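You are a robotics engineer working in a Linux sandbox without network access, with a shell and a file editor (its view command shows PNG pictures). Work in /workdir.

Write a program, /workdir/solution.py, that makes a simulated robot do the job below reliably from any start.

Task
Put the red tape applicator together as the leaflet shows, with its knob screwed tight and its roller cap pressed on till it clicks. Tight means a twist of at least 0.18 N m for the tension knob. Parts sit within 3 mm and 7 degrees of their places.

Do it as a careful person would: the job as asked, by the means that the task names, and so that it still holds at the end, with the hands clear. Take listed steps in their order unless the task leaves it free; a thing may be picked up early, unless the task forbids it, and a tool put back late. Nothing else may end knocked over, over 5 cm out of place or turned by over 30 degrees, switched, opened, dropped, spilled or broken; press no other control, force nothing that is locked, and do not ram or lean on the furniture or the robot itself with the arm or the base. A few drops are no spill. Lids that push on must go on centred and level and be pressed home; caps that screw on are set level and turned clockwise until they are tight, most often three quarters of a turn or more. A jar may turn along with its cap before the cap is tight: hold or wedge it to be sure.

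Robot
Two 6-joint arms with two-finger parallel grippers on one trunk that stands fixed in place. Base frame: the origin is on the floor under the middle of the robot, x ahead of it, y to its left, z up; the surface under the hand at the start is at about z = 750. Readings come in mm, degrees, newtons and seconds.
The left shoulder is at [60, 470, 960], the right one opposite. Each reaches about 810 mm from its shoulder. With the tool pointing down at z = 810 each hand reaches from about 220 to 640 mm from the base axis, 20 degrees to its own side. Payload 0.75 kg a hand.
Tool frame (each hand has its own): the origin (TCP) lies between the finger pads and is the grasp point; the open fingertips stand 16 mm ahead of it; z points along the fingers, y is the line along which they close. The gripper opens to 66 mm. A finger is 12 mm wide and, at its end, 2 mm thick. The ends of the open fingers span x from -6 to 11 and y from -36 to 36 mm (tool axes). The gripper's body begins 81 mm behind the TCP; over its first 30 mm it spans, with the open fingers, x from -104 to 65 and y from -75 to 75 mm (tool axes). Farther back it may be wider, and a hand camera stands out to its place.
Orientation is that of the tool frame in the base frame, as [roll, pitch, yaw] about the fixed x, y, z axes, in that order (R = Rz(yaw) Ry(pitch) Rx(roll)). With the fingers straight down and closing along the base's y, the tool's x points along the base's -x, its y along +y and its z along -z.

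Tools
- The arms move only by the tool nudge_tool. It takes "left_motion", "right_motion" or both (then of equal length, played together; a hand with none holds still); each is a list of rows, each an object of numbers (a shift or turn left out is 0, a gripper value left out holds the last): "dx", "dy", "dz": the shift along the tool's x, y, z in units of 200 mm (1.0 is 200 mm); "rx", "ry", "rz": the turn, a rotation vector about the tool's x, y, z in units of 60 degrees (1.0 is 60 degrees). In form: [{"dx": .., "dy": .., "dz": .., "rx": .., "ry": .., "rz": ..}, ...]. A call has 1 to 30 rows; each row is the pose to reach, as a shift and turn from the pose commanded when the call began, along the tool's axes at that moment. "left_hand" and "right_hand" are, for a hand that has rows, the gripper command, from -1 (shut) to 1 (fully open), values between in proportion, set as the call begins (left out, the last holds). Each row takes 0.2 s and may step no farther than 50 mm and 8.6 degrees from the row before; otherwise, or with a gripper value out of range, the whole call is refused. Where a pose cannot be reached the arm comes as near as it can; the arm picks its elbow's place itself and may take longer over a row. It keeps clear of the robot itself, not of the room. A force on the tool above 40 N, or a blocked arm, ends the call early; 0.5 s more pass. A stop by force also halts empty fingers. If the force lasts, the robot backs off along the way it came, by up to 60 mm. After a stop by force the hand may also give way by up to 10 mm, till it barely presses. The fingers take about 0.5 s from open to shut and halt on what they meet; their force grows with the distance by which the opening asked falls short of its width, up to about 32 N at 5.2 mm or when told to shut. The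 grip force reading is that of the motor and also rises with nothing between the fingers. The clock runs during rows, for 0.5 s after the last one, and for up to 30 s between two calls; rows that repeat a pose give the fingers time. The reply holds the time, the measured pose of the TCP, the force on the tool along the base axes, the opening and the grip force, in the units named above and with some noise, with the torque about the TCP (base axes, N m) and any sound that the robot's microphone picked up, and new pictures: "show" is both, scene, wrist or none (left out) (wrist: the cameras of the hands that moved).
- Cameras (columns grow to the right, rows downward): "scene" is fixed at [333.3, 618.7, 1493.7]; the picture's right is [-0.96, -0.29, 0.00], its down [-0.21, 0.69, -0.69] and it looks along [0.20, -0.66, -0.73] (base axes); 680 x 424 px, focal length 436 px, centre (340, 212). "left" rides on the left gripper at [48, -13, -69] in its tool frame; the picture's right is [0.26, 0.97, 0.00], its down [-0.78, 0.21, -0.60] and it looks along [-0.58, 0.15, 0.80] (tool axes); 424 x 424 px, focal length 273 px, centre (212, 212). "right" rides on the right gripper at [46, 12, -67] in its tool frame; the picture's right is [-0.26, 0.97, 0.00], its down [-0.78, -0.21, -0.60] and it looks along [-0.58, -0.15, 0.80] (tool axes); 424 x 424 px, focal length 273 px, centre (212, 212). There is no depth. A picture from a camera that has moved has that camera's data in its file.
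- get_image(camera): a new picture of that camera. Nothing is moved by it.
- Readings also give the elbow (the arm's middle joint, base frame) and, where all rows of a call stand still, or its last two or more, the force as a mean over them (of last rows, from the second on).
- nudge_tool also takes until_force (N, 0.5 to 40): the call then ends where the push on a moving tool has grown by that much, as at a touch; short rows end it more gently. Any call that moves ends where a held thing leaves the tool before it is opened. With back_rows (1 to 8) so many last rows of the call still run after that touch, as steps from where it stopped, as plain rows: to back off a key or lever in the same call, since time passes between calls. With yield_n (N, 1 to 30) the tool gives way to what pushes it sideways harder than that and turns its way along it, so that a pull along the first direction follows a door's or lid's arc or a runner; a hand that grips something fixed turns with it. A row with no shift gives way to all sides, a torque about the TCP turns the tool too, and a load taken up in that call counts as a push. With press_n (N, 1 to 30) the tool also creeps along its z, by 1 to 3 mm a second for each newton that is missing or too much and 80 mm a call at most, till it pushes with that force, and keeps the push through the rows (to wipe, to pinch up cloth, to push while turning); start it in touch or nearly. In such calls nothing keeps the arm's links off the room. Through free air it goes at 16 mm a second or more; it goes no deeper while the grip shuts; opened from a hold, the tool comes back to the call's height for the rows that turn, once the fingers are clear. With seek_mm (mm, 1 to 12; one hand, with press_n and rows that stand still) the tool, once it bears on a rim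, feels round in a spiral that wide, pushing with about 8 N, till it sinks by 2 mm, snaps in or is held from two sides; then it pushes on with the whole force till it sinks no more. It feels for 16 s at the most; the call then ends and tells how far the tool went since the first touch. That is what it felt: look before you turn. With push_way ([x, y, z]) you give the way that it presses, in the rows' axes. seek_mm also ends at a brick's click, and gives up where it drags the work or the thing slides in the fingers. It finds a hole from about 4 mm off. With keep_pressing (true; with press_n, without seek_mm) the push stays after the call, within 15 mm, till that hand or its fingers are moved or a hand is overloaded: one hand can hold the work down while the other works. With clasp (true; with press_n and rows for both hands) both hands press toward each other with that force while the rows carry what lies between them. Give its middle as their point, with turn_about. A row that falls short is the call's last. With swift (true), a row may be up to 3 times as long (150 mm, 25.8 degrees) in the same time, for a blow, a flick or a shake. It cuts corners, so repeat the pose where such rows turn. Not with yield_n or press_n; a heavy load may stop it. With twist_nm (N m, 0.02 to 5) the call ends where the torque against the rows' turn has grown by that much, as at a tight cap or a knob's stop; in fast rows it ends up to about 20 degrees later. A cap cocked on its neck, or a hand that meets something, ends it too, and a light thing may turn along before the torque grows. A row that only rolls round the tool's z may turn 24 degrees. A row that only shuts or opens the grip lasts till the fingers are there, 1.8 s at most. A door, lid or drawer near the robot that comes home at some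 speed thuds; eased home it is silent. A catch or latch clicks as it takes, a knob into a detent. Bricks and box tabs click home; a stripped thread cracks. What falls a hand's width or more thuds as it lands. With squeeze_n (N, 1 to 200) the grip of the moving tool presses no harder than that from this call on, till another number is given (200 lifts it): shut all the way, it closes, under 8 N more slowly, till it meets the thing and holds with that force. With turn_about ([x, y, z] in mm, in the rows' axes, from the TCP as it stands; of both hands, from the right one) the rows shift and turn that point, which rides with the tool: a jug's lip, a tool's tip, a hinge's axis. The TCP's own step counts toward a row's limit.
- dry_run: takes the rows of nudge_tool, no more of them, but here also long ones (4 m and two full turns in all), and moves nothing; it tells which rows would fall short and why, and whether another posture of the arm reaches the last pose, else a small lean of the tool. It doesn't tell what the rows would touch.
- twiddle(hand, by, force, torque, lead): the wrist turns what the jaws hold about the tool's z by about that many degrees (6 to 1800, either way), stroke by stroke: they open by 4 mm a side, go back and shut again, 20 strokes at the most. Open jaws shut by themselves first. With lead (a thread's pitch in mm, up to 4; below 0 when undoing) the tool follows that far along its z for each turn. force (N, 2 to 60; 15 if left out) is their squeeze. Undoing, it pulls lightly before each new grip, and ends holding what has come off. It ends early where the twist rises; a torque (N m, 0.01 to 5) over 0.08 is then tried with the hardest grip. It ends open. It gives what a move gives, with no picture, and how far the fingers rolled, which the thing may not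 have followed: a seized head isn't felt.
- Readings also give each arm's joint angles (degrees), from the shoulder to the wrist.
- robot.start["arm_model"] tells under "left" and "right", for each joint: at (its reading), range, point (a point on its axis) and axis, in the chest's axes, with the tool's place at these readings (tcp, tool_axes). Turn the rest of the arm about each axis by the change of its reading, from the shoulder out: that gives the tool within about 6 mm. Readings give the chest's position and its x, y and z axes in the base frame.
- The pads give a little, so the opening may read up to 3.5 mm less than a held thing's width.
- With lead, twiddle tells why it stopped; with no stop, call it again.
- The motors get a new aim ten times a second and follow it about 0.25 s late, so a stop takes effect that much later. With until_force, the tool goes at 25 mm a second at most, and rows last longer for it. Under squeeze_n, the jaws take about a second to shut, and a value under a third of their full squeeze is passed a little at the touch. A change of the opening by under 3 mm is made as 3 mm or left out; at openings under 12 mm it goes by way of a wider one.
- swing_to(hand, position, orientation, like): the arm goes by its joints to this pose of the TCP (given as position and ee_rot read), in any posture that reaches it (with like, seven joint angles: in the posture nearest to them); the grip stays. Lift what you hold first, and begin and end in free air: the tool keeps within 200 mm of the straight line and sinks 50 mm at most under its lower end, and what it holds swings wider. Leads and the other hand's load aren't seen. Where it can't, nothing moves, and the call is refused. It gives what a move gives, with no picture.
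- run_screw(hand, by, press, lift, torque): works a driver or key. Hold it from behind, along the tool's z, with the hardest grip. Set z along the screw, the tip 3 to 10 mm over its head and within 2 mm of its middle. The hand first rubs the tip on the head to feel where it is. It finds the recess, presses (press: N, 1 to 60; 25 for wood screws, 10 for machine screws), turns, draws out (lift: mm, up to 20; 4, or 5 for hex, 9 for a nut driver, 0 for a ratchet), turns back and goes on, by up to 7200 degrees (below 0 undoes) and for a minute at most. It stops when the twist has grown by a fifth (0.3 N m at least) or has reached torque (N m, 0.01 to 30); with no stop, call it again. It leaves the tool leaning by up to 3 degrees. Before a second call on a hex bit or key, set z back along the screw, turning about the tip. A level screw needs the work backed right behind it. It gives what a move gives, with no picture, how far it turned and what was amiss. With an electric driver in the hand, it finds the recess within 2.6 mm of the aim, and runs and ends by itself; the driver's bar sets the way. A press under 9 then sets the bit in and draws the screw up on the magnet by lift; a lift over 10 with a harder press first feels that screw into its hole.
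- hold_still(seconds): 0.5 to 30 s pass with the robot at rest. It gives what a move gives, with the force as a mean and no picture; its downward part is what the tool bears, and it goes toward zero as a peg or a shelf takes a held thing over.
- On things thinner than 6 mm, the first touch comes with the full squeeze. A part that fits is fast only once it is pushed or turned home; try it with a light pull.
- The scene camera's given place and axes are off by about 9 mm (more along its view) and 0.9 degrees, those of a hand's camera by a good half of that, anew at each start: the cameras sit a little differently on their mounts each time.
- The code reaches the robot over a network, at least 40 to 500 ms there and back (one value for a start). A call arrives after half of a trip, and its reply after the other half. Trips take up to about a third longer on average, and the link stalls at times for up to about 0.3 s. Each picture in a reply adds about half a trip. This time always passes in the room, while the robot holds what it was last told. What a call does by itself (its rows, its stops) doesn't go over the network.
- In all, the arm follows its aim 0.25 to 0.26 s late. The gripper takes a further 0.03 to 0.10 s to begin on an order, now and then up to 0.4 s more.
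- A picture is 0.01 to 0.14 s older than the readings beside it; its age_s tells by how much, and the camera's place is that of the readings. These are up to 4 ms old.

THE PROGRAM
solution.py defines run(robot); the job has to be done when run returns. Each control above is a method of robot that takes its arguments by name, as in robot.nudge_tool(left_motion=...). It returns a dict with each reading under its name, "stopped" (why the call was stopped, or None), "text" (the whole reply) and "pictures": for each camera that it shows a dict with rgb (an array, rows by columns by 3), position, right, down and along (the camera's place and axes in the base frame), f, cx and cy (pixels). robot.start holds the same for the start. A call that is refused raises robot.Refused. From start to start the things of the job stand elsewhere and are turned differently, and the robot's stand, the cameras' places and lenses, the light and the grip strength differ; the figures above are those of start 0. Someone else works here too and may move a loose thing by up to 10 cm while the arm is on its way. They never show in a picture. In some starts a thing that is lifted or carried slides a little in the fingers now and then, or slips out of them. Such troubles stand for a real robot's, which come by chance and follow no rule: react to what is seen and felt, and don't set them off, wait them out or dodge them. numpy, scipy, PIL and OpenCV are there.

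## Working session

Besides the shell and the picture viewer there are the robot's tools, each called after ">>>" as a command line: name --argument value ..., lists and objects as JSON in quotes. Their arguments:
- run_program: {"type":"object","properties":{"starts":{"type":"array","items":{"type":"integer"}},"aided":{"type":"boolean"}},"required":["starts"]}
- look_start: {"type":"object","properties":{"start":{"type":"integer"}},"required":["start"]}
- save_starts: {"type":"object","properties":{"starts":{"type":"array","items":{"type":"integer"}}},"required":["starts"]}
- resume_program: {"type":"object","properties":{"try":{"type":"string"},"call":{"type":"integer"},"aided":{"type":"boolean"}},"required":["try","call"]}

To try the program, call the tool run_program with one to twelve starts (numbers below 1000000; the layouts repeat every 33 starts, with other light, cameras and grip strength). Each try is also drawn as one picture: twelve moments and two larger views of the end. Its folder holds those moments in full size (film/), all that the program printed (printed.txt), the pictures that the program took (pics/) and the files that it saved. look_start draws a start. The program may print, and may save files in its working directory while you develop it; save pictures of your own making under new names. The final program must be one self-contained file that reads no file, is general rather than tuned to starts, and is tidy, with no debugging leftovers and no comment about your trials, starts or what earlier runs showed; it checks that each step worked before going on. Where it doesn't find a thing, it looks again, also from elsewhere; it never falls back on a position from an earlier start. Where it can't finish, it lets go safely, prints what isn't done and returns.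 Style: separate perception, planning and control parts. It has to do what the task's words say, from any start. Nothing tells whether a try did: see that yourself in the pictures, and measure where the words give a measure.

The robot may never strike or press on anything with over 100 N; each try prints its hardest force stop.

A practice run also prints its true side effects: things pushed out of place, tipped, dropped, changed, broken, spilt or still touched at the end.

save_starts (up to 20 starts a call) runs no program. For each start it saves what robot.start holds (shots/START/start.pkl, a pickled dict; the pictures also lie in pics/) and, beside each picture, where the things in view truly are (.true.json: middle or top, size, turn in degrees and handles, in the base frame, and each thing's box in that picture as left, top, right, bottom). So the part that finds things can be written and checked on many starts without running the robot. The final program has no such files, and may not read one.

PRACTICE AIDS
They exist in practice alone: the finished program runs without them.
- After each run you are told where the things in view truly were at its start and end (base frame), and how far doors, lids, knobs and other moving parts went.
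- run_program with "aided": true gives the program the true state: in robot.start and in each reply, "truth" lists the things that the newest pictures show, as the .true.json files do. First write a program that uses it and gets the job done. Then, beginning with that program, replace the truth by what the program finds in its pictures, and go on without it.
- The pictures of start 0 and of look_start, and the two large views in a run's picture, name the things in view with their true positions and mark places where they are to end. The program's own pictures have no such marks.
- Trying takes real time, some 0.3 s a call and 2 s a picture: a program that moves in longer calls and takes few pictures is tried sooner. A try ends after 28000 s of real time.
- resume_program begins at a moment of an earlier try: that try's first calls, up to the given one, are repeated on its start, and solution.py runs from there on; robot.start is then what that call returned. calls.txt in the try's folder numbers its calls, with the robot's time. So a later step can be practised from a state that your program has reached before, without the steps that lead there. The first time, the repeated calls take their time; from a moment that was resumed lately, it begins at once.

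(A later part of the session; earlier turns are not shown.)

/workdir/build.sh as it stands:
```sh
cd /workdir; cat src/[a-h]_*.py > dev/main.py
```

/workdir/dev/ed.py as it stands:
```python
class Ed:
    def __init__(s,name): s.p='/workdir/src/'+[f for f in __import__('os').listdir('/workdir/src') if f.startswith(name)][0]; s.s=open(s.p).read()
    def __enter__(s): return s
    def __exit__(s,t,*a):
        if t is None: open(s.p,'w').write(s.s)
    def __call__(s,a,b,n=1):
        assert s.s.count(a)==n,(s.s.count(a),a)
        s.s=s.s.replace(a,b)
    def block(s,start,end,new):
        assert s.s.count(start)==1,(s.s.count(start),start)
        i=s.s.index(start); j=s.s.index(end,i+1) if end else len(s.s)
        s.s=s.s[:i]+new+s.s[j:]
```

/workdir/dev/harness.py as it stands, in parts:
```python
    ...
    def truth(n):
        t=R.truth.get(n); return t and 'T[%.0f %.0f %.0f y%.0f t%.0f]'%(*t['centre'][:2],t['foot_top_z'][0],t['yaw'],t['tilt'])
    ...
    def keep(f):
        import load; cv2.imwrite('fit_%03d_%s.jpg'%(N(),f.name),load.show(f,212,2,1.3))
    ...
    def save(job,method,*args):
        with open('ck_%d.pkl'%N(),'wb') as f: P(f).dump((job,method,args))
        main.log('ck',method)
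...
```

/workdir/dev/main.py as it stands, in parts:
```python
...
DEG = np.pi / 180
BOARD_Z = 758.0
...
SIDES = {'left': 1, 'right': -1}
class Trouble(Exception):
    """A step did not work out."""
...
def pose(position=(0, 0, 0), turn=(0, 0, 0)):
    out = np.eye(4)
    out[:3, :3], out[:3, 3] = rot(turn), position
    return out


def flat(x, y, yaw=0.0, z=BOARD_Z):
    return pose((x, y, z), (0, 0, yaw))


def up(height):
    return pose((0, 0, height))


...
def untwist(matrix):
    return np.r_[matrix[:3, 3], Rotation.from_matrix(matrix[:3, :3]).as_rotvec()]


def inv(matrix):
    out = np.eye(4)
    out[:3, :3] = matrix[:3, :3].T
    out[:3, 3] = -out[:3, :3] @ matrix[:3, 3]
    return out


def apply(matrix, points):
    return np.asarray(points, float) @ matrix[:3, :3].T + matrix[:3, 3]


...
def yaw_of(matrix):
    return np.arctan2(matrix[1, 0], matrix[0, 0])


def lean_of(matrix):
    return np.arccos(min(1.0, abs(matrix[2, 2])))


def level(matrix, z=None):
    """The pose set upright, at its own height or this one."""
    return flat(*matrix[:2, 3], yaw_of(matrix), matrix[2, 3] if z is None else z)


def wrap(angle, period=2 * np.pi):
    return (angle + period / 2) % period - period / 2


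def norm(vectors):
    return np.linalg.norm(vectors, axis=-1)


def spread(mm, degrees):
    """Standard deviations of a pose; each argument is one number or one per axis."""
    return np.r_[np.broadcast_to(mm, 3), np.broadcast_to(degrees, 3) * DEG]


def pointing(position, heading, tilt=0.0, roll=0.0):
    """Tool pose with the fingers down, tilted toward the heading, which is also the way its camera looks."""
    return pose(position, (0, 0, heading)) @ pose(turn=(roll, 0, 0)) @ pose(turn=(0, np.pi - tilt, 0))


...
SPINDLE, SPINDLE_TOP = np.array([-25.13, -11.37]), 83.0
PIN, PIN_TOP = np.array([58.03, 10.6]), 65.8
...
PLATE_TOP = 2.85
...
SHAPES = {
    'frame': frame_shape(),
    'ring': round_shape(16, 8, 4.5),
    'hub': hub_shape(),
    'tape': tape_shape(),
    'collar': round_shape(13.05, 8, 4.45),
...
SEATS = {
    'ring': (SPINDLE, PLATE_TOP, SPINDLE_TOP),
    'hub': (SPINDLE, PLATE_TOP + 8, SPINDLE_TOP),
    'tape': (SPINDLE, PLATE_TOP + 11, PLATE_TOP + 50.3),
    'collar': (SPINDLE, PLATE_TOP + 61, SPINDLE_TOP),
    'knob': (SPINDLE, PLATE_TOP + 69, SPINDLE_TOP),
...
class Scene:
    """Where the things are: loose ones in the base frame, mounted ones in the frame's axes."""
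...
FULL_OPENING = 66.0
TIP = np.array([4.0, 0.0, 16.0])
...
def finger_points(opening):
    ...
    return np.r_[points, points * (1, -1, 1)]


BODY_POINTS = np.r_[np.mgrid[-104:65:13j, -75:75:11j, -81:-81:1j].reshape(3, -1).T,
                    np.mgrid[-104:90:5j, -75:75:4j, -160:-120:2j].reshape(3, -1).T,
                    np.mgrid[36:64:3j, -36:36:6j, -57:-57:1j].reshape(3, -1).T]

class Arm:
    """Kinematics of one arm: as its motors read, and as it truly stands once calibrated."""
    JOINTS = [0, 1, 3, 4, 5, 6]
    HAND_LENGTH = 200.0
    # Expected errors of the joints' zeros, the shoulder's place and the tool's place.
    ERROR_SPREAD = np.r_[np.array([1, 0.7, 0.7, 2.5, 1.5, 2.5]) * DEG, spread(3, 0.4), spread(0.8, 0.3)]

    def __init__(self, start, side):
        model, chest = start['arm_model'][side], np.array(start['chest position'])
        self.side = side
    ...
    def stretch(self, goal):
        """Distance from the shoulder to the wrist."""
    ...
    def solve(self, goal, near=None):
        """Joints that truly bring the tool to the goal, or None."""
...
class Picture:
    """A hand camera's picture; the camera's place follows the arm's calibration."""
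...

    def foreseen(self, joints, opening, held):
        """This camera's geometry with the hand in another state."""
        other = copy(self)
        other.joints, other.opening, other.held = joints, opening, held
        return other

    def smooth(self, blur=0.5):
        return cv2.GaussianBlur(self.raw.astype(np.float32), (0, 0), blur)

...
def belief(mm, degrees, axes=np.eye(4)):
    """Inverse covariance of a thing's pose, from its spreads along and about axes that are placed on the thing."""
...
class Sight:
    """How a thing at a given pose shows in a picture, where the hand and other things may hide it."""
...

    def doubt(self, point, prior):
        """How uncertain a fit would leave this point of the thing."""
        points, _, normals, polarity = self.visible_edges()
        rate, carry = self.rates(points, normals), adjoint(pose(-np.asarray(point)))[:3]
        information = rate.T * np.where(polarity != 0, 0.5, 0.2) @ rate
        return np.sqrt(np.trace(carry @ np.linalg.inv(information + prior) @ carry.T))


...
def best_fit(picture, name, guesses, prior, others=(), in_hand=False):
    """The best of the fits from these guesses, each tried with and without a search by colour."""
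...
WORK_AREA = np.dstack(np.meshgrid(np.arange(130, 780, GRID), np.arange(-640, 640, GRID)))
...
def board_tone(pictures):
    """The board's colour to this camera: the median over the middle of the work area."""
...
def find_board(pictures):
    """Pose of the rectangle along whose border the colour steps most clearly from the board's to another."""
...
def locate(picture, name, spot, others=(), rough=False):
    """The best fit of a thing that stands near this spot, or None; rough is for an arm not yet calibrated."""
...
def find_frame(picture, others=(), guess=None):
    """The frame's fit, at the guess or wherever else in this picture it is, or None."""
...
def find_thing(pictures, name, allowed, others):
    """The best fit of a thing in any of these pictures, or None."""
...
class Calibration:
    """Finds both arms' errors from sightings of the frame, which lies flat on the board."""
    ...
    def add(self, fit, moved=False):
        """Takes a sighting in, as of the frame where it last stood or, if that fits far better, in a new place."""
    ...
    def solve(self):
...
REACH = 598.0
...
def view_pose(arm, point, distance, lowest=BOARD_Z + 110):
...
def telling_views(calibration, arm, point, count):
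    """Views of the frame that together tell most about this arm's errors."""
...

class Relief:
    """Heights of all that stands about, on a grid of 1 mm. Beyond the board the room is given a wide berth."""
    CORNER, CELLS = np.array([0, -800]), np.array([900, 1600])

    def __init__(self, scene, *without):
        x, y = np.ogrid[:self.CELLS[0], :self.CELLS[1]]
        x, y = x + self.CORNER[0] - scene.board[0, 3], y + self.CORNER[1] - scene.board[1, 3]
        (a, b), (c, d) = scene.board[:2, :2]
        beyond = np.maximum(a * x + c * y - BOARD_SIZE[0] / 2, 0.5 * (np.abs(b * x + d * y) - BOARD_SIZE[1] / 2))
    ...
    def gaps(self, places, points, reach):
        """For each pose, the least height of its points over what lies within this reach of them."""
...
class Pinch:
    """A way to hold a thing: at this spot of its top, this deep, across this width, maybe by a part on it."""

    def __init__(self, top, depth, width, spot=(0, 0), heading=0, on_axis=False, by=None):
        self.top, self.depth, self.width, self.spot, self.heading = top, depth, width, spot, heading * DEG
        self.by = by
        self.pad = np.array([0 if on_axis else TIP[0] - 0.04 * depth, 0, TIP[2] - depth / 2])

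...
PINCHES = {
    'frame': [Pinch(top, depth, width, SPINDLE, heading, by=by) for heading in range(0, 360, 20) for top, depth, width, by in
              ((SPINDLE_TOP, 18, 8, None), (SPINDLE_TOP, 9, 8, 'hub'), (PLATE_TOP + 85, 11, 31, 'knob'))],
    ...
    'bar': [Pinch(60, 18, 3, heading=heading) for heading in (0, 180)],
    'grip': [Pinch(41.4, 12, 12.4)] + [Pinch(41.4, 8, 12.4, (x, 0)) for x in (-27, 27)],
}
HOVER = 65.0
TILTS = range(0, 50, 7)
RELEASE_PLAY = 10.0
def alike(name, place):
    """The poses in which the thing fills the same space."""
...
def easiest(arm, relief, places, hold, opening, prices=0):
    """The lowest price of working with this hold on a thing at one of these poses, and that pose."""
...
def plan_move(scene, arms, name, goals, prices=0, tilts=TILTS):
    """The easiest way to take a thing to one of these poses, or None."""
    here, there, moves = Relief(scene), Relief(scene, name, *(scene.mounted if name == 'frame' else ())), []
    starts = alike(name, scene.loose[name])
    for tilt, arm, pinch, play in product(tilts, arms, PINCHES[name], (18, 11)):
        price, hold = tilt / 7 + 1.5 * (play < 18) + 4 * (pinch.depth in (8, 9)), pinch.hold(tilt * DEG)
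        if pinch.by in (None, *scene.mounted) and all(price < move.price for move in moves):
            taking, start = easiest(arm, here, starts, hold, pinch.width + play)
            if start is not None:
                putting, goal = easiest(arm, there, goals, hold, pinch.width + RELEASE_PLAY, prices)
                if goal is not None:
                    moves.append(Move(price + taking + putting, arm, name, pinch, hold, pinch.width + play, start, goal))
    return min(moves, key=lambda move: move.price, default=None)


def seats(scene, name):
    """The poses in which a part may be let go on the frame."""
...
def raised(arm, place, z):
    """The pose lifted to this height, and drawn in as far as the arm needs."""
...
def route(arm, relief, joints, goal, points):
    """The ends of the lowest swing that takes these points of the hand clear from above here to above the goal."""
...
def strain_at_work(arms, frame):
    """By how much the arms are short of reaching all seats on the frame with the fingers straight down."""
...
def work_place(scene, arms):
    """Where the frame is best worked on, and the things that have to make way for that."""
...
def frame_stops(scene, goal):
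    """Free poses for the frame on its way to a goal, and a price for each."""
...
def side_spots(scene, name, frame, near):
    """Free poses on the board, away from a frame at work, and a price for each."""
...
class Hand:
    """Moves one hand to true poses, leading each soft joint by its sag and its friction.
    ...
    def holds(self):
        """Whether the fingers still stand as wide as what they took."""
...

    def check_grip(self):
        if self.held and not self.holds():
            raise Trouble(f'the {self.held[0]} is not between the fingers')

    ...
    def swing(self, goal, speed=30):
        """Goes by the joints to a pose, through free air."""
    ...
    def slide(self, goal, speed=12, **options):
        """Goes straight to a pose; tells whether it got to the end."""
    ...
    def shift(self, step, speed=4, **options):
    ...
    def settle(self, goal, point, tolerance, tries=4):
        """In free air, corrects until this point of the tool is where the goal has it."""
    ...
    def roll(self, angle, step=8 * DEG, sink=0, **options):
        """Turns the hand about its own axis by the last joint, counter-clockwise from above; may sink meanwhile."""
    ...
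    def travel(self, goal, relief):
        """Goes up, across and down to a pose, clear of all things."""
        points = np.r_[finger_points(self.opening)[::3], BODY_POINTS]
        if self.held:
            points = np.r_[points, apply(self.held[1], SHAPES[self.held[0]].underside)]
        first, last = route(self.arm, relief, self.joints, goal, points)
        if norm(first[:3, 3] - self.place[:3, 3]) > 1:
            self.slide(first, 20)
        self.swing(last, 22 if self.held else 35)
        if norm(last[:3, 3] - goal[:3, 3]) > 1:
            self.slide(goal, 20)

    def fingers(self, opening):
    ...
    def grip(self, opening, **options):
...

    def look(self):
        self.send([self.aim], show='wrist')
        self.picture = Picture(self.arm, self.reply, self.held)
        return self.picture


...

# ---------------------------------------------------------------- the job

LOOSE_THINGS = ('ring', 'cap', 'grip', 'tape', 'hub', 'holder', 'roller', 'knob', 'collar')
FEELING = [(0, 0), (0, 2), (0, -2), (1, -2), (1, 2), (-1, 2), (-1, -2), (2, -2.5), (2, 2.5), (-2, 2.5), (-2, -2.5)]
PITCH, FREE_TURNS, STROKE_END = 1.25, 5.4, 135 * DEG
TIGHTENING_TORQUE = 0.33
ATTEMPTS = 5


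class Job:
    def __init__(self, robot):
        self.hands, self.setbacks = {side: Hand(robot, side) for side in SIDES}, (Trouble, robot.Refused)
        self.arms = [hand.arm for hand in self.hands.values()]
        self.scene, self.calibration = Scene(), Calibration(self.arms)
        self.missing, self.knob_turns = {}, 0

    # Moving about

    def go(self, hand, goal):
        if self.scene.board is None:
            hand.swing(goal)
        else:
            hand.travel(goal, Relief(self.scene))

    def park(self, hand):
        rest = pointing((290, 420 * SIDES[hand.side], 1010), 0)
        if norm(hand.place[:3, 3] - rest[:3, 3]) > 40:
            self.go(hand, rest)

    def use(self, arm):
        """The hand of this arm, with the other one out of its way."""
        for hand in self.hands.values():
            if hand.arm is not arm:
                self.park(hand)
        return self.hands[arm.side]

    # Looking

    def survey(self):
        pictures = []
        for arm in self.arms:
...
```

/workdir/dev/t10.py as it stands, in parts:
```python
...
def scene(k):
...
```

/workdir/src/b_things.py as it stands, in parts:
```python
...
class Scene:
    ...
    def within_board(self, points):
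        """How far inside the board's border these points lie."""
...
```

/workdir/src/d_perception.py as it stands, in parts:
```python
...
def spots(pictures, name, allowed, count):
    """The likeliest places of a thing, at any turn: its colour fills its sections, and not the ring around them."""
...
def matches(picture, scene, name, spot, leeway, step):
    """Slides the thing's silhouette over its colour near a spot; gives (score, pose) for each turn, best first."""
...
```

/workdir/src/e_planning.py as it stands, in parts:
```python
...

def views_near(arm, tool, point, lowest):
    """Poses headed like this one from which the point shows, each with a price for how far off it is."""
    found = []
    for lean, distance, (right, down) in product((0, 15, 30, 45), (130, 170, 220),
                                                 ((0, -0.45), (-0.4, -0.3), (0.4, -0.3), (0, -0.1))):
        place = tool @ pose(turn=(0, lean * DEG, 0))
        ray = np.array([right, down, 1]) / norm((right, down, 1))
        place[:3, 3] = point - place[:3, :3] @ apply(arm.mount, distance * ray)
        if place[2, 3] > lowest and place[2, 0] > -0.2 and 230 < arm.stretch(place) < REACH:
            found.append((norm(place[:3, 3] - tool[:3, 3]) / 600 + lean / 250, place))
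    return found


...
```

```bash
cd /workdir && python3 - <<'E'
import sys; sys.path.insert(0,'dev')
from ed import Ed
with Ed('c') as r:
    r('''class Arm:
''','''def hand_points(opening, held):
    """Points on the outside of the hand and of what it holds."""
    load = [apply(held[1], SHAPES[held[0]].underside)] if held else []
    return np.vstack([finger_points(opening)[::3], BODY_POINTS, *load])


class Arm:
''')
with Ed('e') as r:
    r.block('def views_near(','class Relief','''def views_near(arm, tool, point):
    """Poses headed like this one from which the point shows, and a price for how far off each is."""
    views, prices = [], []
    for lean, distance, (right, down) in product((0, 15, 30, 45), (135, 175, 225),
                                                 ((0, -0.45), (-0.4, -0.3), (0.4, -0.3), (0, -0.1))):
        view = tool @ pose(turn=(0, lean * DEG, 0))
        ray = np.array([right, down, 1]) / norm((right, down, 1))
        view[:3, 3] = point - view[:3, :3] @ apply(arm.mount, distance * ray)
        in_range = view[2, 0] < 0.3 and 230 < arm.stretch(view) < REACH
        views.append(view)
        prices.append(norm(view[:3, 3] - tool[:3, 3]) / 600 + lean / 250 if in_range else np.inf)
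    return np.array(views), np.array(prices)


def clearest_views(picture, scene, tool, marks):
    """Tool poses near this one, the best first for placing these marks: pairs of a name and a point on that thing."""
    arm, places, options = picture.arm, scene.places(), []
    point = apply(places[marks[0][0]], marks[0][1])
    lowest = max(places[name][2, 3] + SHAPES[name].height for name, _ in marks) + 12
    views, prices = views_near(arm, tool, point)
    points = hand_points(picture.opening, picture.held)
    clear = Relief(scene).gaps(views, points, 20) > 12
    for view, price in zip(views[clear], prices[clear]):
        joints = arm.solve(view) if price < np.inf and apply(view, points)[:, 2].min() > lowest else None
        if joints is not None:
            sights = [Sight(picture.foreseen(joints=joints), scene, name, places[name]) for name, _ in marks]
            options.append((price + sum(sight.doubt(mark[1]) for sight, mark in zip(sights, marks)), view))
    return [view for _, view in sorted(options, key=lambda option: option[0])] or [view_pose(arm, point, 230, lowest + 70)]


''')
    r('''    def __init__(self, top, depth, width, spot=(0, 0), heading=0, on_axis=False, by=None):
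''','''    def __init__(self, top, depth, width, spot=(0, 0), heading=0, on_axis=False, by=None, price=0):
''')
    r("        self.by = by\n","        self.by, self.price = by, price\n")
    r.block("    'frame': [Pinch(top","    'ring'","""    'frame': [pinch for heading in range(0, 360, 20) for pinch in (
        Pinch(SPINDLE_TOP, 18, 8, SPINDLE, heading),
        Pinch(SPINDLE_TOP, 9, 8, SPINDLE, heading, by='hub', price=4),
        Pinch(PLATE_TOP + 85, 11, 31, SPINDLE, heading, by='knob'))],
""")
    r(" + [Pinch(41.4, 8, 12.4, (x, 0)) for x in (-27, 27)]","")
    r("4 * (pinch.depth in (8, 9))","pinch.price")
    r("HOVER = 65.0\n","")
with Ed('d') as r:
    r.block("    def foreseen(","    def smooth(",'''    def foreseen(self, **state):
        """This camera's geometry with the hand in another state."""
        other = copy(self)
        vars(other).update(state)
        return other

''')
    r("    def doubt(self, point, prior):","    def doubt(self, point):")
    r("np.linalg.inv(information + prior) @ carry.T","np.linalg.inv(information + belief(3, 1.5)) @ carry.T")
with Ed('f') as r:
    r.block("        points = np.r_[finger_points(self.opening)[::3]","        if norm(first","        first, last = route(self.arm, relief, self.joints, goal, hand_points(self.opening, self.held))\n")
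open('src/g_job.py','w').write('''

# ---------------------------------------------------------------- the job

LOOSE_THINGS = ('ring', 'cap', 'grip', 'tape', 'hub', 'holder', 'roller', 'knob', 'collar')
FEELING = [(0, 0), (0, 2), (0, -2), (1, -2), (1, 2), (-1, 2), (-1, -2), (2, -2.5), (2, 2.5), (-2, 2.5), (-2, -2.5)]
PITCH, FREE_TURNS, STROKE_END = 1.25, 5.4, 135 * DEG
TIGHTENING_TORQUE = 0.33
ATTEMPTS = 5


class Bench:
    """Both hands and what they know of the scene; keeps that knowledge true by looking."""

    def __init__(self, robot):
        self.hands = {side: Hand(robot, side) for side in SIDES}
        self.arms = [hand.arm for hand in self.hands.values()]
        self.scene, self.calibration, self.missing = Scene(), Calibration(self.arms), {}

    def go(self, hand, goal):
        if self.scene.board is None:
            hand.swing(goal)
        else:
            hand.travel(goal, Relief(self.scene))

    def park(self, hand):
        rest = pointing((290, 420 * SIDES[hand.side], 1010), 0)
        if norm(hand.place[:3, 3] - rest[:3, 3]) > 40:
            self.go(hand, rest)

    def use(self, arm):
        """The hand of this arm, with the other one out of its way."""
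        for hand in self.hands.values():
            if hand.arm is not arm:
                self.park(hand)
        return self.hands[arm.side]

    def survey(self):
        pictures = []
        for arm in self.arms:
            hand = self.use(arm)
            own = [hand.picture]
            for x, y in ((260, 60), (520, 60), (540, 230), (500, 400), (250, 410), (250, 240)):
                self.go(hand, view_pose(arm, np.array([x, y * SIDES[arm.side], BOARD_Z]), 330, BOARD_Z + 170))
                own.append(hand.look())
            arm.mount = max(map(fit_mount, own), key=lambda fit: fit[1])[0]
            pictures += own[1:]
        for fit in filter(None, (find_frame(picture, self.scene) for picture in pictures)):
            self.calibration.add(fit)
        self.calibrate(4)
        for arm in self.arms:
            arm.board_tone = board_tone([picture for picture in pictures if picture.arm is arm])
        self.scene.board = find_board(pictures)
        for name in LOOSE_THINGS:
            fit = find_thing(pictures, self.scene, name)
            if fit:
                self.record(name, fit.place)
        for name in LOOSE_THINGS:
            if name not in self.scene.loose:
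                self.search(name)

    def calibrate(self, views):
        for arm in self.arms[::-1]:
            hand = self.use(arm)
            for place in telling_views(self.calibration, arm, self.calibration.stands[-1][:3, 3] + (0, 0, 20), views):
                self.go(hand, place)
                fit = find_frame(hand.look(), self.scene, self.calibration.stands[-1])
                log('  cal', arm.side, fit and (fit.count, fit.support, fit.agreement), len(self.calibration.stands))  #D
                if fit:
                    self.calibration.add(fit)
        self.scene.loose['frame'] = self.calibration.stands[-1]

    def record(self, name, place):
        self.scene.loose[name] = level(place, BOARD_Z)
        self.missing.pop(name, None)
        if name == 'holder' and 'bar' not in self.scene.mounted:
            self.scene.loose['bar'] = flat(*place[:2, 3], wrap(yaw_of(place) + 90 * DEG, np.pi) - 90 * DEG, BOARD_Z + 3)

    def search(self, name):
        """Looks for a thing around where it was, then all over the board."""
        points = list(apply(self.scene.board, list(product((-80, 80), range(-320, 321, 160), [0]))))
        last = self.missing.get(name, self.scene.loose.get(name))
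        if last is not None:
            points = sorted(points + [np.r_[last[:2, 3], BOARD_Z]], key=lambda point: norm(point - last[:3, 3]))
        for point in points:
            hand = self.use(self.arms[int(point[1] < 0)])
            self.go(hand, view_pose(hand.arm, point, 300, BOARD_Z + 150))
            if name == 'frame':
                fit = find_frame(hand.look(), self.scene, last)
            else:
                fit = find_thing([hand.look()], self.scene, name)
            log('  search', name, point, fit and fit.place[:3, 3], truth(name))  #D
            if fit:
                self.record(name, fit.place)
                return fit
        raise Trouble(f'the {name} is not to be seen')

    def views(self, hand, tool, *marks):
        return clearest_views(hand.picture.foreseen(opening=hand.opening, held=hand.held), self.scene, tool, marks)

    def sight(self, picture, name, point):
        """A loose thing's pose, level and true to this picture at this point of it; None if it is far from where it was."""
        last, fit = self.scene.loose[name], None
        if name == 'frame':
            fit = best_fit(picture, self.scene, name, last, belief((3, 3, 1), (0.3, 0.3, 2)))
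        if fit is None or not fit.holds(40, 0.7):
            fit = locate(picture, self.scene, name, last[:2, 3])
        log('  seen', name, fit and (fit.place[:3, 3], yaw_of(fit.place) / DEG, fit.count, fit.support, fit.agreement), truth(name))  #D
        if fit is None:
            self.missing[name] = last
            return None
        keep(fit)  #D
        place = level(fit.place)
        place[:3, 3] += apply(fit.place, point) - apply(place, point)
        self.record(name, place)
        return place

    def check_hold(self, hand, picture):
        """Finds how the held thing sits between the fingers."""
        name, held = hand.held
        prior = belief((1.5, 0.3, 1.5), (0.7, 2, 1), inv(held) @ pose(hand.pinch.pad))
        fit = best_fit(picture, Scene(), name, picture.tool() @ held, prior)
        found = inv(picture.tool()) @ fit.place
        log('  in hand', untwist(found @ inv(held))[3:] / DEG, found[:3, 3] - held[:3, 3], fit.count, fit.support, fit.agreement, hand.opening)  #D
        keep(fit)  #D
        if fit.support + fit.agreement > 1.3:
            hand.held = picture.held = (name, found)


class Handling(Bench):
    """Takes things up, and stands them elsewhere."""

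    def take(self, name, plan):
        """Looks at a thing from above until it is where the plan has it, then picks it up."""
        seen = 'holder' if name == 'bar' else name
        point = (*(SPINDLE if name == 'frame' else (0, 0)), SHAPES[seen].height)
        for _ in range(4):
            move = plan()
            if move is None:
                raise Trouble(f'the {name} cannot be reached')
            hand = self.use(move.arm)
            log(' take', name, move.arm.side, 'tilt', lean_of(move.hold) / DEG, 'price', move.price, move.start[:3, 3])  #D
            hand.open()
            self.go(hand, self.views(hand, move.start @ move.hold, (seen, point))[0])
            found = self.sight(hand.look(), seen, point)
            if found is None:
                self.search(seen)
                continue
            place, period = self.scene.loose[name], SHAPES[name].period
            turn = wrap(yaw_of(place) - yaw_of(move.start), period) if period else 0
            if norm(place[:2, 3] - move.start[:2, 3]) < 10 and abs(turn) < 16 * DEG:
                start = flat(*place[:2, 3], yaw_of(move.start) + turn, place[2, 3] + 0.7 * (found[2, 3] - BOARD_Z))
                self.pick_up(hand, move._replace(start=start))
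                return hand, move
        raise Trouble(f'the {name} is not where it was seen')

    def pick_up(self, hand, move):
        name, grasp = move.name, move.start @ move.hold
        above = up(move.pinch.depth + 8) @ grasp
        hand.grip(move.opening)
        self.go(hand, above)
        hand.settle(above, TIP, 1.5)
        hand.slide(grasp, 8)
        hand.settle(grasp, TIP, 0.9, 2)
        hand.grip(0)
        log('  gripped', hand.place[:3, 3] - grasp[:3, 3], hand.opening)  #D
        held = inv(move.hold)
        held[:3, 3] += (inv(hand.place) @ move.start - held)[:3, 3] * (1, 0, 1)
        hand.held, hand.pinch, hand.hold = (name, held), move.pinch, move.hold
        del self.scene.loose[name]
        hand.check_grip()
        hand.slide(up(25) @ grasp, 8)
        self.check_hold(hand, hand.look())

    def set_down(self, hand, goal):
        name, held = hand.held
        self.go(hand, up(12) @ goal @ inv(held))
        hand.settle(up(12) @ goal @ inv(held), held[:3, 3], 1.5)
        hand.slide(up(-2) @ goal @ inv(held), 4)
        self.record(name, hand.place @ held)
        log('  set down', (hand.place @ held - goal)[:3, 3])  #D
        self.let_go(hand)

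    def let_go(self, hand):
        hand.held = None
        hand.grip(max(hand.pinch.width + RELEASE_PLAY, 13))
        hand.slide(raised(hand.arm, hand.place, hand.place[2, 3] + hand.pinch.depth + 25), 12)
        hand.open()

    def carry(self, name, goals, prices=0):
        hand, move = self.take(name, lambda: plan_move(self.scene, self.arms, name, goals, prices))
        self.set_down(hand, move.goal)

    def set_aside(self, name, frame):
        self.carry(name, *side_spots(self.scene, name, frame, self.scene.loose[name][:2, 3]))

    def easiest_for(self, hand, places, prices=0):
        """Of these poses for the thing that this hand took last, the one that it reaches best, or None."""
        return easiest(hand.arm, Relief(self.scene), places, hand.hold, hand.pinch.width + RELEASE_PLAY, prices)[1]

    def put_away(self, hand):
        """Stands the held thing on a free spot of the board."""
        name = hand.held[0]
        spot = self.easiest_for(hand, *side_spots(self.scene, name, self.scene.loose['frame'], hand.place[:2, 3]))
        if spot is None:
            raise Trouble(f'there is no room for the {name}')
        self.set_down(self.use(hand.arm), spot)

    def bring_frame(self):
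        """Stands the frame where both hands reach it well."""
        goal, names = work_place(self.scene, self.arms)
        log('frame to', goal[:2, 3], yaw_of(goal) / DEG, names)  #D
        for name in names:
            self.set_aside(name, goal)
        for _ in range(2):
            if plan_move(self.scene, self.arms, 'frame', goal[None]) is None:
                self.carry('frame', *frame_stops(self.scene, goal))
        self.carry('frame', goal[None])
        fit = self.search('frame')
        if not self.scene.mounted:
            self.calibration.add(fit, moved=True)
            self.calibrate(2)

    def withdraw(self, hand):
        """After a setback: notes what has left the fingers, and lifts the hand clear."""
        if hand.held and (not hand.holds() or hand.held[0] in self.scene.mounted):
            if hand.held[0] not in self.scene.mounted:
                self.missing[hand.held[0]] = hand.place @ hand.held[1]
            hand.held = None
        if hand.held is None and hand.opening < FULL_OPENING - 3:
            hand.grip(hand.opening + RELEASE_PLAY)
        if hand.place[2, 3] < BOARD_Z + 150:
            hand.slide(raised(hand.arm, hand.place, BOARD_Z + 160), 10)


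class Job(Handling):
    """Mounts the parts in the leaflet's order."""

    def __init__(self, robot):
        super().__init__(robot)
        self.setbacks, self.done = (Trouble, robot.Refused), []
        self.worker, self.knob_turns, self.knob_drags = None, 0, []

    def fetch(self, name):
        def plan():
            return plan_move(self.scene, self.arms, name, seats(self.scene, name), 0, (0,) if name == 'knob' else TILTS)
        if strain_at_work(self.arms, self.scene.loose['frame']) > (20 if self.scene.mounted else 0):
            self.bring_frame()
        if plan() is None:
            self.set_aside(name, self.scene.loose['frame'])
        self.take(name, plan)

    def line_up(self, hand):
        """Takes a fresh look at the held part and at its seat; gives the pose that it is to have."""
        name, held = hand.held
        goal, guide = self.easiest_for(hand, seats(self.scene, name)), np.r_[SEATS[name][0], SEATS[name][2]]
        if goal is None:
            raise Trouble(f'the seat of the {name} cannot be reached')
        last = self.scene.loose['frame']
        self.go(hand, self.views(hand, goal @ inv(held), ('frame', guide))[0])
        self.check_hold(hand, hand.look())
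        frame = self.sight(hand.picture, 'frame', guide)
        if frame is None or norm(apply(frame, guide) - apply(last, guide)) > 12:
            raise Trouble('the frame is not where it was')
        return frame @ inv(last) @ goal

    def insert(self, hand, goal, rise):
        """Lowers the held part into its guide, feeling about if it bears on the rim; gives the goal as felt."""
        name, held = hand.held
        entry, tool = goal[:3, 3] + (0, 0, rise), up(rise) @ goal @ inv(held)
        self.go(hand, up(20) @ tool)
        for height, speed, tolerance in ((9, 6, 1.5), (4, 4, 0.6)):
            hand.slide(up(height) @ tool, speed)
            hand.settle(up(height) @ tool, held[:3, 3], tolerance)
        hand.slide(up(-6) @ tool, 3)
        for spot in np.repeat(FEELING, 2, 0):
            miss = (hand.place @ held)[:3, 3] - entry
            log('   feel', spot, miss @ goal[:3, :3], hand.reply[hand.side + '_wrist_force'])  #D
            if miss[2] < -2.2:
                return pose(miss * (1, 1, 0)) @ goal
            hand.shift((goal[:3, :3] @ (*spot, 0) - miss) * (1, 1, 0), 1.5)
        raise Trouble(f'the {name} does not go in')

    def lower(self, hand, goal):
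        name, held = hand.held
        hand.slide(up(-2) @ goal @ inv(held), 8)
        if name == 'grip':
            hand.settle(goal @ inv(held), held[:3, 3], 0.8, 2)
        log('  seated', (hand.place @ held - goal)[:3, 3] @ goal[:3, :3], hand.reply[hand.side + '_wrist_force'])  #D
        if (hand.place @ held - goal)[2, 3] > 5:
            raise Trouble(f'the {name} does not go down')

    def put_on(self, hand):
        save(self, 'put_on', hand)  #D
        name, self.worker = hand.held[0], self.use(hand.arm)
        goal = self.line_up(hand)
        hand.sounds.clear()
        height = SEATS[name][1] + GRIP_DROP * (name == 'grip')
        felt = self.insert(hand, goal, SEATS[name][2] - height)
        if name not in ('knob', 'cap'):
            self.lower(hand, goal if name == 'grip' else felt)
        self.scene.mounted[name] = flat(*SEATS[name][0], yaw_of(inv(self.scene.loose['frame']) @ goal), SEATS[name][1])
        if name not in ('knob', 'cap'):
            self.let_go(hand)

    def press_cap(self, hand):
        """Pushes the cap down till it clicks, in the fingers or else under their tips."""
        seat = self.scene.places()['cap']
        if hand.held is None:
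            hand.grip(0)
            self.go(hand, up(hand.pinch.depth + 8) @ seat @ hand.hold)
            hand.settle(up(hand.pinch.depth + 8) @ seat @ hand.hold, TIP, 0.7)
            hand.shift((0, 0, -8))
        spot = hand.place[:2, 3]
        for _ in range(9):
            if not hand.heard('snap'):
                hand.shift((*0.5 * (spot - hand.place[:2, 3]), -3))
                log('  press', hand.place[:3, 3], hand.reply[hand.side + '_wrist_force'])  #D
        if not hand.heard('snap'):
            raise Trouble('the cap does not click')
        self.let_go(hand)

    def screw(self, hand):
        """Runs the knob down in long strokes, then tightens it in short steps."""
        if hand.held is None:
            hand.open()
            self.go(hand, self.easiest_for(hand, seats(self.scene, 'knob')) @ hand.hold)
        for _ in range(14):
            if hand.held is None:
                self.grip_knob(hand)
            start, knob = hand.joints[5], self.scene.places()['knob']
            angle = min(hand.target[5] + STROKE_END, (FREE_TURNS - self.knob_turns) * 2 * np.pi)
            if angle > 10 * DEG and hand.roll(-angle, 12 * DEG, PITCH * angle / (2 * np.pi), twist_nm=0.15):
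                self.knob_drags.append(hand.torque)
                log('   turn', self.knob_turns, hand.joints[5] / DEG, hand.torque, (hand.place @ hand.held[1])[:3, 3], hand.reply[hand.side + '_wrist_force'])  #D
            elif self.tighten(hand, np.median(self.knob_drags or [0.2])):
                self.note_knob(hand.place @ hand.held[1])
                return self.let_go(hand)
            self.knob_turns += (start - hand.joints[5]) / (2 * np.pi)
            self.note_knob(hand.place @ hand.held[1])
            hand.held = None
        raise Trouble('the knob does not get tight')

    def note_knob(self, knob):
        """The frame goes where the knob on it goes."""
        frame = pose((*(knob - self.scene.places()['knob'])[:2, 3], 0)) @ self.scene.loose['frame']
        self.scene.loose['frame'] = frame
        self.scene.mounted['knob'] = flat(*SPINDLE, yaw_of(inv(frame) @ knob), SEATS['knob'][1])

    def grip_knob(self, hand):
        """Opens the fingers round the knob, turns back and takes it where it is seen."""
        knob = up(max(0, 6 - self.knob_turns) * PITCH) @ self.scene.places()['knob']
        hand.open()
        hand.slide(pose((knob @ hand.hold - hand.place)[:3, 3]) @ hand.place, 5)
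        hand.roll((STROKE_END - hand.joints[5]) // (30 * DEG) * 30 * DEG, 20 * DEG)
        knob = min(alike('knob', knob), key=lambda place: abs(wrap(yaw_of(place @ hand.hold) - yaw_of(hand.place))))
        fit = best_fit(hand.look(), Scene(), 'knob', knob, belief((4, 4, 1), (0.5, 0.5, 6)))
        log('   knob', fit.place[:3, 3] - knob[:3, 3], wrap(yaw_of(fit.place) - yaw_of(knob)) / DEG, fit.support, fit.agreement, truth('knob'), truth('frame'))  #D
        if fit.support < 0.5:
            self.missing['frame'] = self.scene.loose['frame']
            raise Trouble('the knob is not where it was')
        grasp = level(fit.place) @ hand.hold
        hand.slide(grasp, 5, **hand.fingers(42))
        hand.settle(grasp, (0, 0, 10), 0.8)
        hand.grip(0)
        hand.held = ('knob', inv(hand.hold))
        hand.shift((0, 0, -4))

    def tighten(self, hand, drag):
        """Turns on till the twist is high enough or the stroke ends; a push keeps the frame from turning along."""
        hand.shift((0, 0, -5))
        twists, pushes = [0], 0
        while hand.target[5] > -STROKE_END - (25 * DEG if twists[-1] > 0.1 else 0):
            seated = twists[-1] > 0.1
            pushes += seated
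            hand.roll((-3 if seated else -8) * DEG, 4 * DEG, 2.5 * (seated and pushes < 6))
            twists.append(hand.torque - drag)
            log('   tight', hand.joints[5] / DEG, twists[-1], (hand.place @ hand.held[1])[:3, 3], hand.reply[hand.side + '_wrist_force'])  #D
            if np.mean(twists[-2:]) > TIGHTENING_TORQUE:
                return True
        return False

    def brush_in(self, hand):
        """Brushes over the palm grip from both ends, which slides it off a shoulder of its notch."""
        hand.grip(0)
        for way in (1, -1):
            start, end = (self.scene.places()['grip'] @ pose((way * x, 0, hand.pinch.depth + 2)) @ hand.hold
                          for x in (50, 28))
            self.go(hand, start)
            hand.settle(start, TIP, 0.7)
            hand.slide(end, 3)
        self.let_go(hand)

    def sits(self, hand, name):
        """Whether a look shows a mounted part in its place."""
        guide, shape = np.r_[SEATS[name][0], SEATS[name][2]], SHAPES[name]
        marks = [('frame', guide), (name, (0.8 * shape.radius, 0, shape.height))]
        for turn in (0, 40, -80):
            self.go(hand, self.views(hand, pose(turn=(0, 0, turn * DEG)) @ self.scene.places()[name] @ hand.hold, *marks)[0])
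            frame = self.sight(hand.look(), 'frame', guide)
            if frame is None:
                self.search('frame')
                self.use(hand.arm)
                continue
            seat = frame @ self.scene.mounted[name]
            fit = best_fit(hand.picture, self.scene, name, seat, belief(2, (3, 3, 8)))
            middle = up(shape.height / 2)
            miss = untwist(inv(seat @ middle) @ fit.place @ middle)
            keep(fit)  #D
            log('  after', miss / spread(1, 1), fit.count, fit.support, fit.agreement, truth(name), truth('frame'))  #D
            if fit.holds(12, 0.6) and norm(miss[:2]) < 2.5 and abs(miss[2]) < 3.5 and norm(miss[3:5]) < 6 * DEG:
                return name != 'grip' or abs(miss[4]) < 2.5 * DEG
        return False

    def mount(self, name):
        """Mounts one part, from whatever state an earlier attempt has left."""
        log('MOUNT', name)  #D
        for lost in list(self.missing):
            self.search(lost)
        if name not in self.scene.mounted:
            for hand in self.hands.values():
                if hand.held and (hand.held[0] != name or self.easiest_for(hand, seats(self.scene, name)) is None):
                    self.put_away(hand)
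            if not any(hand.held for hand in self.hands.values()):
                self.fetch(name)
            self.put_on(next(hand for hand in self.hands.values() if hand.held))
        hand = self.use(self.worker.arm)
        if name == 'knob':
            self.screw(hand)
        elif name == 'cap':
            self.press_cap(hand)
        good = self.sits(hand, name)
        if name == 'grip' and not good:
            self.brush_in(hand)
            good = self.sits(hand, name)
        log('  sits', good)  #D
        self.done.append(name)

    def persist(self, step, *arguments):
        for attempt in range(ATTEMPTS):
            try:
                if attempt:
                    for hand in self.hands.values():
                        self.withdraw(hand)
                return step(*arguments)
            except self.setbacks as setback:
                print(f'Setback: {setback}.')
                log('SETBACK', setback)  #D
        raise Trouble('too many setbacks')

    def run(self):
        self.survey()
        log('survey', {n: p[:2, 3] for n, p in self.scene.loose.items()})  #D
        self.assemble()

    def assemble(self):
        for name in SEATS:
            if name not in self.done:
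                save(self, 'assemble')  #D
                self.persist(self.mount, name)
        for hand in self.hands.values():
            self.park(hand)
''')
with Ed('f') as r:
    r('''    def look(self):''','''    def open(self):
        if self.opening < FULL_OPENING - 3:
            self.grip(FULL_OPENING)

    def look(self):''')
    r('''    def check_grip(self):''','''    def heard(self, word):
        return any(word in sound for sound in self.sounds)

    def check_grip(self):''')
with Ed('g') as r:
    r("pose(turn=(0, 0, turn * DEG)) @ self.scene.places()[name] @ hand.hold","self.scene.places()[name] @ flat(0, 0, turn * DEG, 0) @ hand.hold")
    r("(0, 40, -80)","(0, 45, -45)")
    r("start, knob = hand.joints[5], self.scene.places()['knob']","start = hand.joints[5]")
E
sh build.sh
cat > dev/t11.py <<'E'
from load import *
import main
def job_at(run,ck):
    class U(pickle.Unpickler):
        def persistent_load(s,i): return None
        def find_class(s,m,n):
            if n=='Refused': return Exception
            return super().find_class(m,n)
    return U(open(f'/workdir/runs/{run}/ck_{ck}.pkl','rb')).load()[0]
def pics(run,job,lo,hi):
    L=pickle.load(open(f'/workdir/runs/{run}/log.pkl','rb')); out=[]
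    for i,(n,k,r) in enumerate(L):
        for s in SIDES:
            if lo<=i<=hi and s in r.get('pictures',{}):
                p=Picture(job.hands[s].arm,r); p.i=i; p.known=r['known']; out.append(p)
    return out
if __name__=='__main__':
    job=job_at('018_start3',336); sc=job.scene; sc.loose['frame']=flat(381.6,-4.6,-90*DEG)
    for p in pics('018_start3',job,325,400):
        t=time.time(); f=find_frame(p,sc); g=locate(p,sc,'frame',(381.6,-4.6))
        print(p.i,[x and (x.place[:3,3].round(1),round(yaw_of(x.place)/DEG),x.count,round(x.support,2),round(x.agreement,2)) for x in (f,g)],round(time.time()-t,1))
    t=time.time(); v=clearest_views(p.foreseen(opening=66,held=None),sc,flat(400,0,0,830)@pointing((0,0,0),0.7,0.3),[('frame',(*PIN,PIN_TOP))]); print(len(v),v[0],time.time()-t)
E
OMP_NUM_THREADS=1 python3 dev/t11.py
```

```text
327 [None, (array([377.3, -23.7, 758. ]), -101, 572, np.float64(0.95), np.float64(0.95))] 1.1
331 [None, (array([377.1, -23.1, 757.6]), -101, 276, np.float64(0.94), np.float64(0.92))] 1.6
334 [(array([376.7, -23.1, 757.8]), -101, 202, np.float64(0.97), np.float64(0.97)), (array([376.7, -23.1, 757.8]), -101, 202, np.float64(0.97), np.float64(0.97))] 1.2
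336 [None, (array([377.2, -22.9, 758.3]), -101, 183, np.float64(0.87), np.float64(0.87))] 1.2
339 [None, (array([377.4, -23.5, 757.8]), -101, 320, np.float64(0.95), np.float64(0.89))] 2.4
341 [(array([377.4, -23.2, 757.5]), -101, 276, np.float64(0.97), np.float64(0.89)), (array([377.4, -23.2, 757.5]), -101, 276, np.float64(0.97), np.float64(0.89))] 1.8
343 [(array([377.2, -23.4, 756.9]), -101, 230, np.float64(0.95), np.float64(0.91)), (array([377.2, -23.4, 756.9]), -101, 230, np.float64(0.95), np.float64(0.91))] 1.4
346 [(array([377.1, -23.3, 757.7]), -101, 211, np.float64(0.94), np.float64(0.92)), (array([377.1, -23.3, 757.7]), -101, 211, np.float64(0.94), np.float64(0.92))] 1.3
349 [(array([376.9, -23.4, 758.4]), -101, 232, np.float64(0.85), np.float64(0.84)), (array([376.9, -23.4, 758.4]), -101, 232, np.float64(0.85), np.float64(0.84))] 1.4
352 [None, (array([377.2, -23.1, 758.2]), -101, 183, np.float64(0.91), np.float64(0.88))] 1.3
355 [None, None] 0.3
358 [None, None] 1.8
361 [None, None] 1.8
364 [(array([377.1, -23.7, 758. ]), -101, 193, np.float64(0.69), np.float64(0.69)), (array([377.1, -23.7, 758. ]), -101, 193, np.float64(0.69), np.float64(0.69))] 1.2
366 [None, None] 0.1
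368 [None, None] 1.1
371 [None, (array([377.2, -23.6, 757.3]), -101, 324, np.float64(0.97), np.float64(0.89))] 2.5
373 [(array([377. , -23.3, 757.7]), -101, 285, np.float64(0.94), np.float64(0.88)), (array([377. , -23.3, 757.7]), -101, 285, np.float64(0.94), np.float64(0.88))] 1.8
375 [(array([377.6, -23.2, 756.7]), -101, 230, np.float64(0.95), np.float64(0.9)), (array([377.6, -23.2, 756.7]), -101, 230, np.float64(0.96), np.float64(0.9))] 1.3
378 [(array([377.4, -23.2, 758. ]), -101, 198, np.float64(0.96), np.float64(0.95)), (array([377.4, -23.2, 758. ]), -101, 198, np.float64(0.96), np.float64(0.95))] 1.3
381 [(array([376.8, -23.2, 758.7]), -101, 234, np.float64(0.85), np.float64(0.85)), (array([376.8, -23.2, 758.7]), -101, 234, np.float64(0.85), np.float64(0.85))] 1.3
384 [None, (array([377.2, -23.2, 758.1]), -101, 181, np.float64(0.88), np.float64(0.85))] 1.2
387 [None, None] 0.3
390 [None, None] 2.4
393 [(array([376.9, -23. , 759. ]), -101, 188, np.float64(0.69), np.float64(0.69)), (array([376.8, -23.1, 759.2]), -101, 188, np.float64(0.69), np.float64(0.69))] 1.3
396 [(array([378. , -23.5, 757.4]), -101, 189, np.float64(0.76), np.float64(0.69)), (array([378. , -23.5, 757.4]), -101, 189, np.float64(0.77), np.float64(0.69))] 1.1
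398 [None, None] 0.1
400 [None, None] 1.0
4 [[ -0.76  -0.64   0.03 353.31]
 [ -0.64   0.76   0.02 -34.32]
 [ -0.04   0.    -1.   880.61]
 [  0.     0.     0.     1.  ]] 0.06639480590820312
```

```bash
cd /workdir && cat > dev/t12.py <<'E'
from t11 import *
job=job_at('018_start3',336); sc=job.scene; sc.loose['frame']=flat(381.6,-4.6,-90*DEG)
for p in pics('018_start3',job,325,352):
    sp=spots([p],'frame',np.ones(WORK_AREA.shape[:2],bool),3)
    print(p.i,sp,[[(round(s,2),q[:2,3].round(),round(yaw_of(q)/DEG)) for s,q in matches(p,sc,'frame',x,70,30*DEG)[:1]] for x in sp])
E
OMP_NUM_THREADS=1 python3 dev/t12.py
```

```text
327 [array([436., -84.]), array([470.,  18.])] [[], []]
331 [array([380., -86.])] [[(0.7, array([ 439., -102.]), 120)]]
334 [array([424., -18.]), array([778.,  28.]), array([ 412., -126.])] [[(0.84, array([384., -24.]), -90)], [(0.48, array([739.,  52.]), -90)], [(0.6, array([ 360., -161.]), -90)]]
336 [array([414., -94.])] [[(0.59, array([ 460., -122.]), 0)]]
339 [array([394., -66.]), array([642.,  58.])] [[(0.7, array([445., -83.]), 120)], [(0.46, array([706.,  71.]), 60)]]
341 [array([372., -80.]), array([778., 158.]), array([640.,  66.])] [[(0.73, array([372., -18.]), -90)], [(0.3, array([828., 176.]), 30)], [(0.42, array([713.,  25.]), 30)]]
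343 [array([386., -58.]), array([778., 158.]), array([632.,  70.])] [[(0.81, array([371., -23.]), -90)], [(0.34, array([927., 195.]), -60)], [(0.35, array([568.,  41.]), -30)]]
346 [array([426., -20.]), array([ 408., -126.]), array([648., -18.])] [[(0.84, array([385., -24.]), -90)], [(0.63, array([ 362., -161.]), -90)], [(0.42, array([716., -48.]), 0)]]
349 [array([416., -64.]), array([682.,  14.])] [[(0.69, array([370., -28.]), -90)], [(0.42, array([740.,  32.]), 30)]]
352 [array([416., -92.])] [[(0.57, array([ 461., -122.]), 0)]]
```

```bash
cd /workdir && python3 - <<'E'
import sys; sys.path.insert(0,'dev')
from ed import Ed
with Ed('d') as r:
    r("pad, found = 300, []","pad, found = 450, []")
    r("reach, band = int(leeway * scale) + 1,","reach, band = min(int(leeway * scale) + 1, 150),")
    r('''    for _, place in matches(picture, scene, name, spot, max(0.7 * shape.radius, 8), 30 * DEG)[:1]:
        spot = place[:2, 3]
''','''    for leeway in (115, 60) if name == 'frame' else [max(0.7 * shape.radius, 8)]:
        for _, place in matches(picture, scene, name, spot, leeway, 30 * DEG)[:1]:
            spot = place[:2, 3]
''')
    r('''    for spot in spots([picture], 'frame', np.ones(WORK_AREA.shape[:2], bool), 3):
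''','''    allowed = np.ones(WORK_AREA.shape[:2], bool) if scene.board is None else scene.within_board(WORK_AREA) > -40
    for spot in spots([picture], 'frame', allowed, 3):
''')
E
sh build.sh; OMP_NUM_THREADS=1 python3 dev/t11.py | sed 's/np.float64//g; s/array//g' | cut -c1-130 | head -28
```

```text
327 [None, (([377.3, -23.7, 758. ]), -101, 572, (0.94), (0.94))] 2.9
331 [None, (([377.1, -23.1, 757.6]), -101, 276, (0.94), (0.92))] 2.0
334 [(([376.7, -23.1, 757.8]), -101, 202, (0.97), (0.97)), (([376.7, -23.1, 757.8]), -101, 202, (0.97), (0.97))] 1.4
336 [None, (([377.2, -22.9, 758.3]), -101, 183, (0.87), (0.87))] 1.3
339 [None, (([377.4, -23.5, 757.8]), -101, 320, (0.95), (0.88))] 2.2
341 [(([377.4, -23.2, 757.5]), -101, 276, (0.97), (0.89)), (([377.4, -23.2, 757.5]), -101, 276, (0.97), (0.89))] 2.1
343 [(([377.2, -23.4, 756.9]), -101, 230, (0.95), (0.91)), (([377.2, -23.4, 756.9]), -101, 230, (0.95), (0.91))] 1.5
346 [(([377.1, -23.3, 757.7]), -101, 211, (0.94), (0.92)), (([377.1, -23.3, 757.7]), -101, 211, (0.94), (0.92))] 1.5
349 [(([376.9, -23.4, 758.4]), -101, 232, (0.85), (0.84)), (([376.9, -23.4, 758.4]), -101, 232, (0.85), (0.84))] 1.4
352 [None, (([377.2, -23.1, 758.2]), -101, 183, (0.91), (0.88))] 1.3
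355 [None, None] 1.2
358 [None, None] 0.8
361 [None, None] 1.4
364 [(([377.1, -23.7, 758. ]), -101, 192, (0.69), (0.7)), (([377.1, -23.7, 758. ]), -101, 193, (0.69), (0.69))] 1.2
366 [None, None] 0.1
368 [None, None] 0.7
371 [None, (([377.2, -23.6, 757.3]), -101, 324, (0.97), (0.89))] 2.3
373 [(([377. , -23.3, 757.7]), -101, 285, (0.94), (0.88)), (([377. , -23.3, 757.7]), -101, 285, (0.94), (0.88))] 2.1
375 [(([377.6, -23.2, 756.7]), -101, 230, (0.95), (0.9)), (([377.6, -23.2, 756.7]), -101, 230, (0.96), (0.9))] 1.5
378 [(([377.4, -23.2, 758. ]), -101, 198, (0.96), (0.95)), (([377.4, -23.2, 758. ]), -101, 198, (0.96), (0.95))] 1.5
381 [(([376.8, -23.2, 758.7]), -101, 234, (0.85), (0.85)), (([376.8, -23.2, 758.7]), -101, 234, (0.85), (0.85))] 1.4
384 [None, (([377.2, -23.2, 758.1]), -101, 181, (0.88), (0.85))] 1.3
387 [None, None] 1.2
390 [None, None] 1.8
393 [(([376.9, -23. , 759. ]), -101, 188, (0.69), (0.69)), (([376.8, -23.1, 759.2]), -101, 188, (0.69), (0.69))] 1.4
396 [(([378. , -23.5, 757.4]), -101, 189, (0.77), (0.69)), (([378. , -23.5, 757.4]), -101, 189, (0.77), (0.69))] 1.2
398 [None, None] 0.1
400 [None, None] 0.6
```

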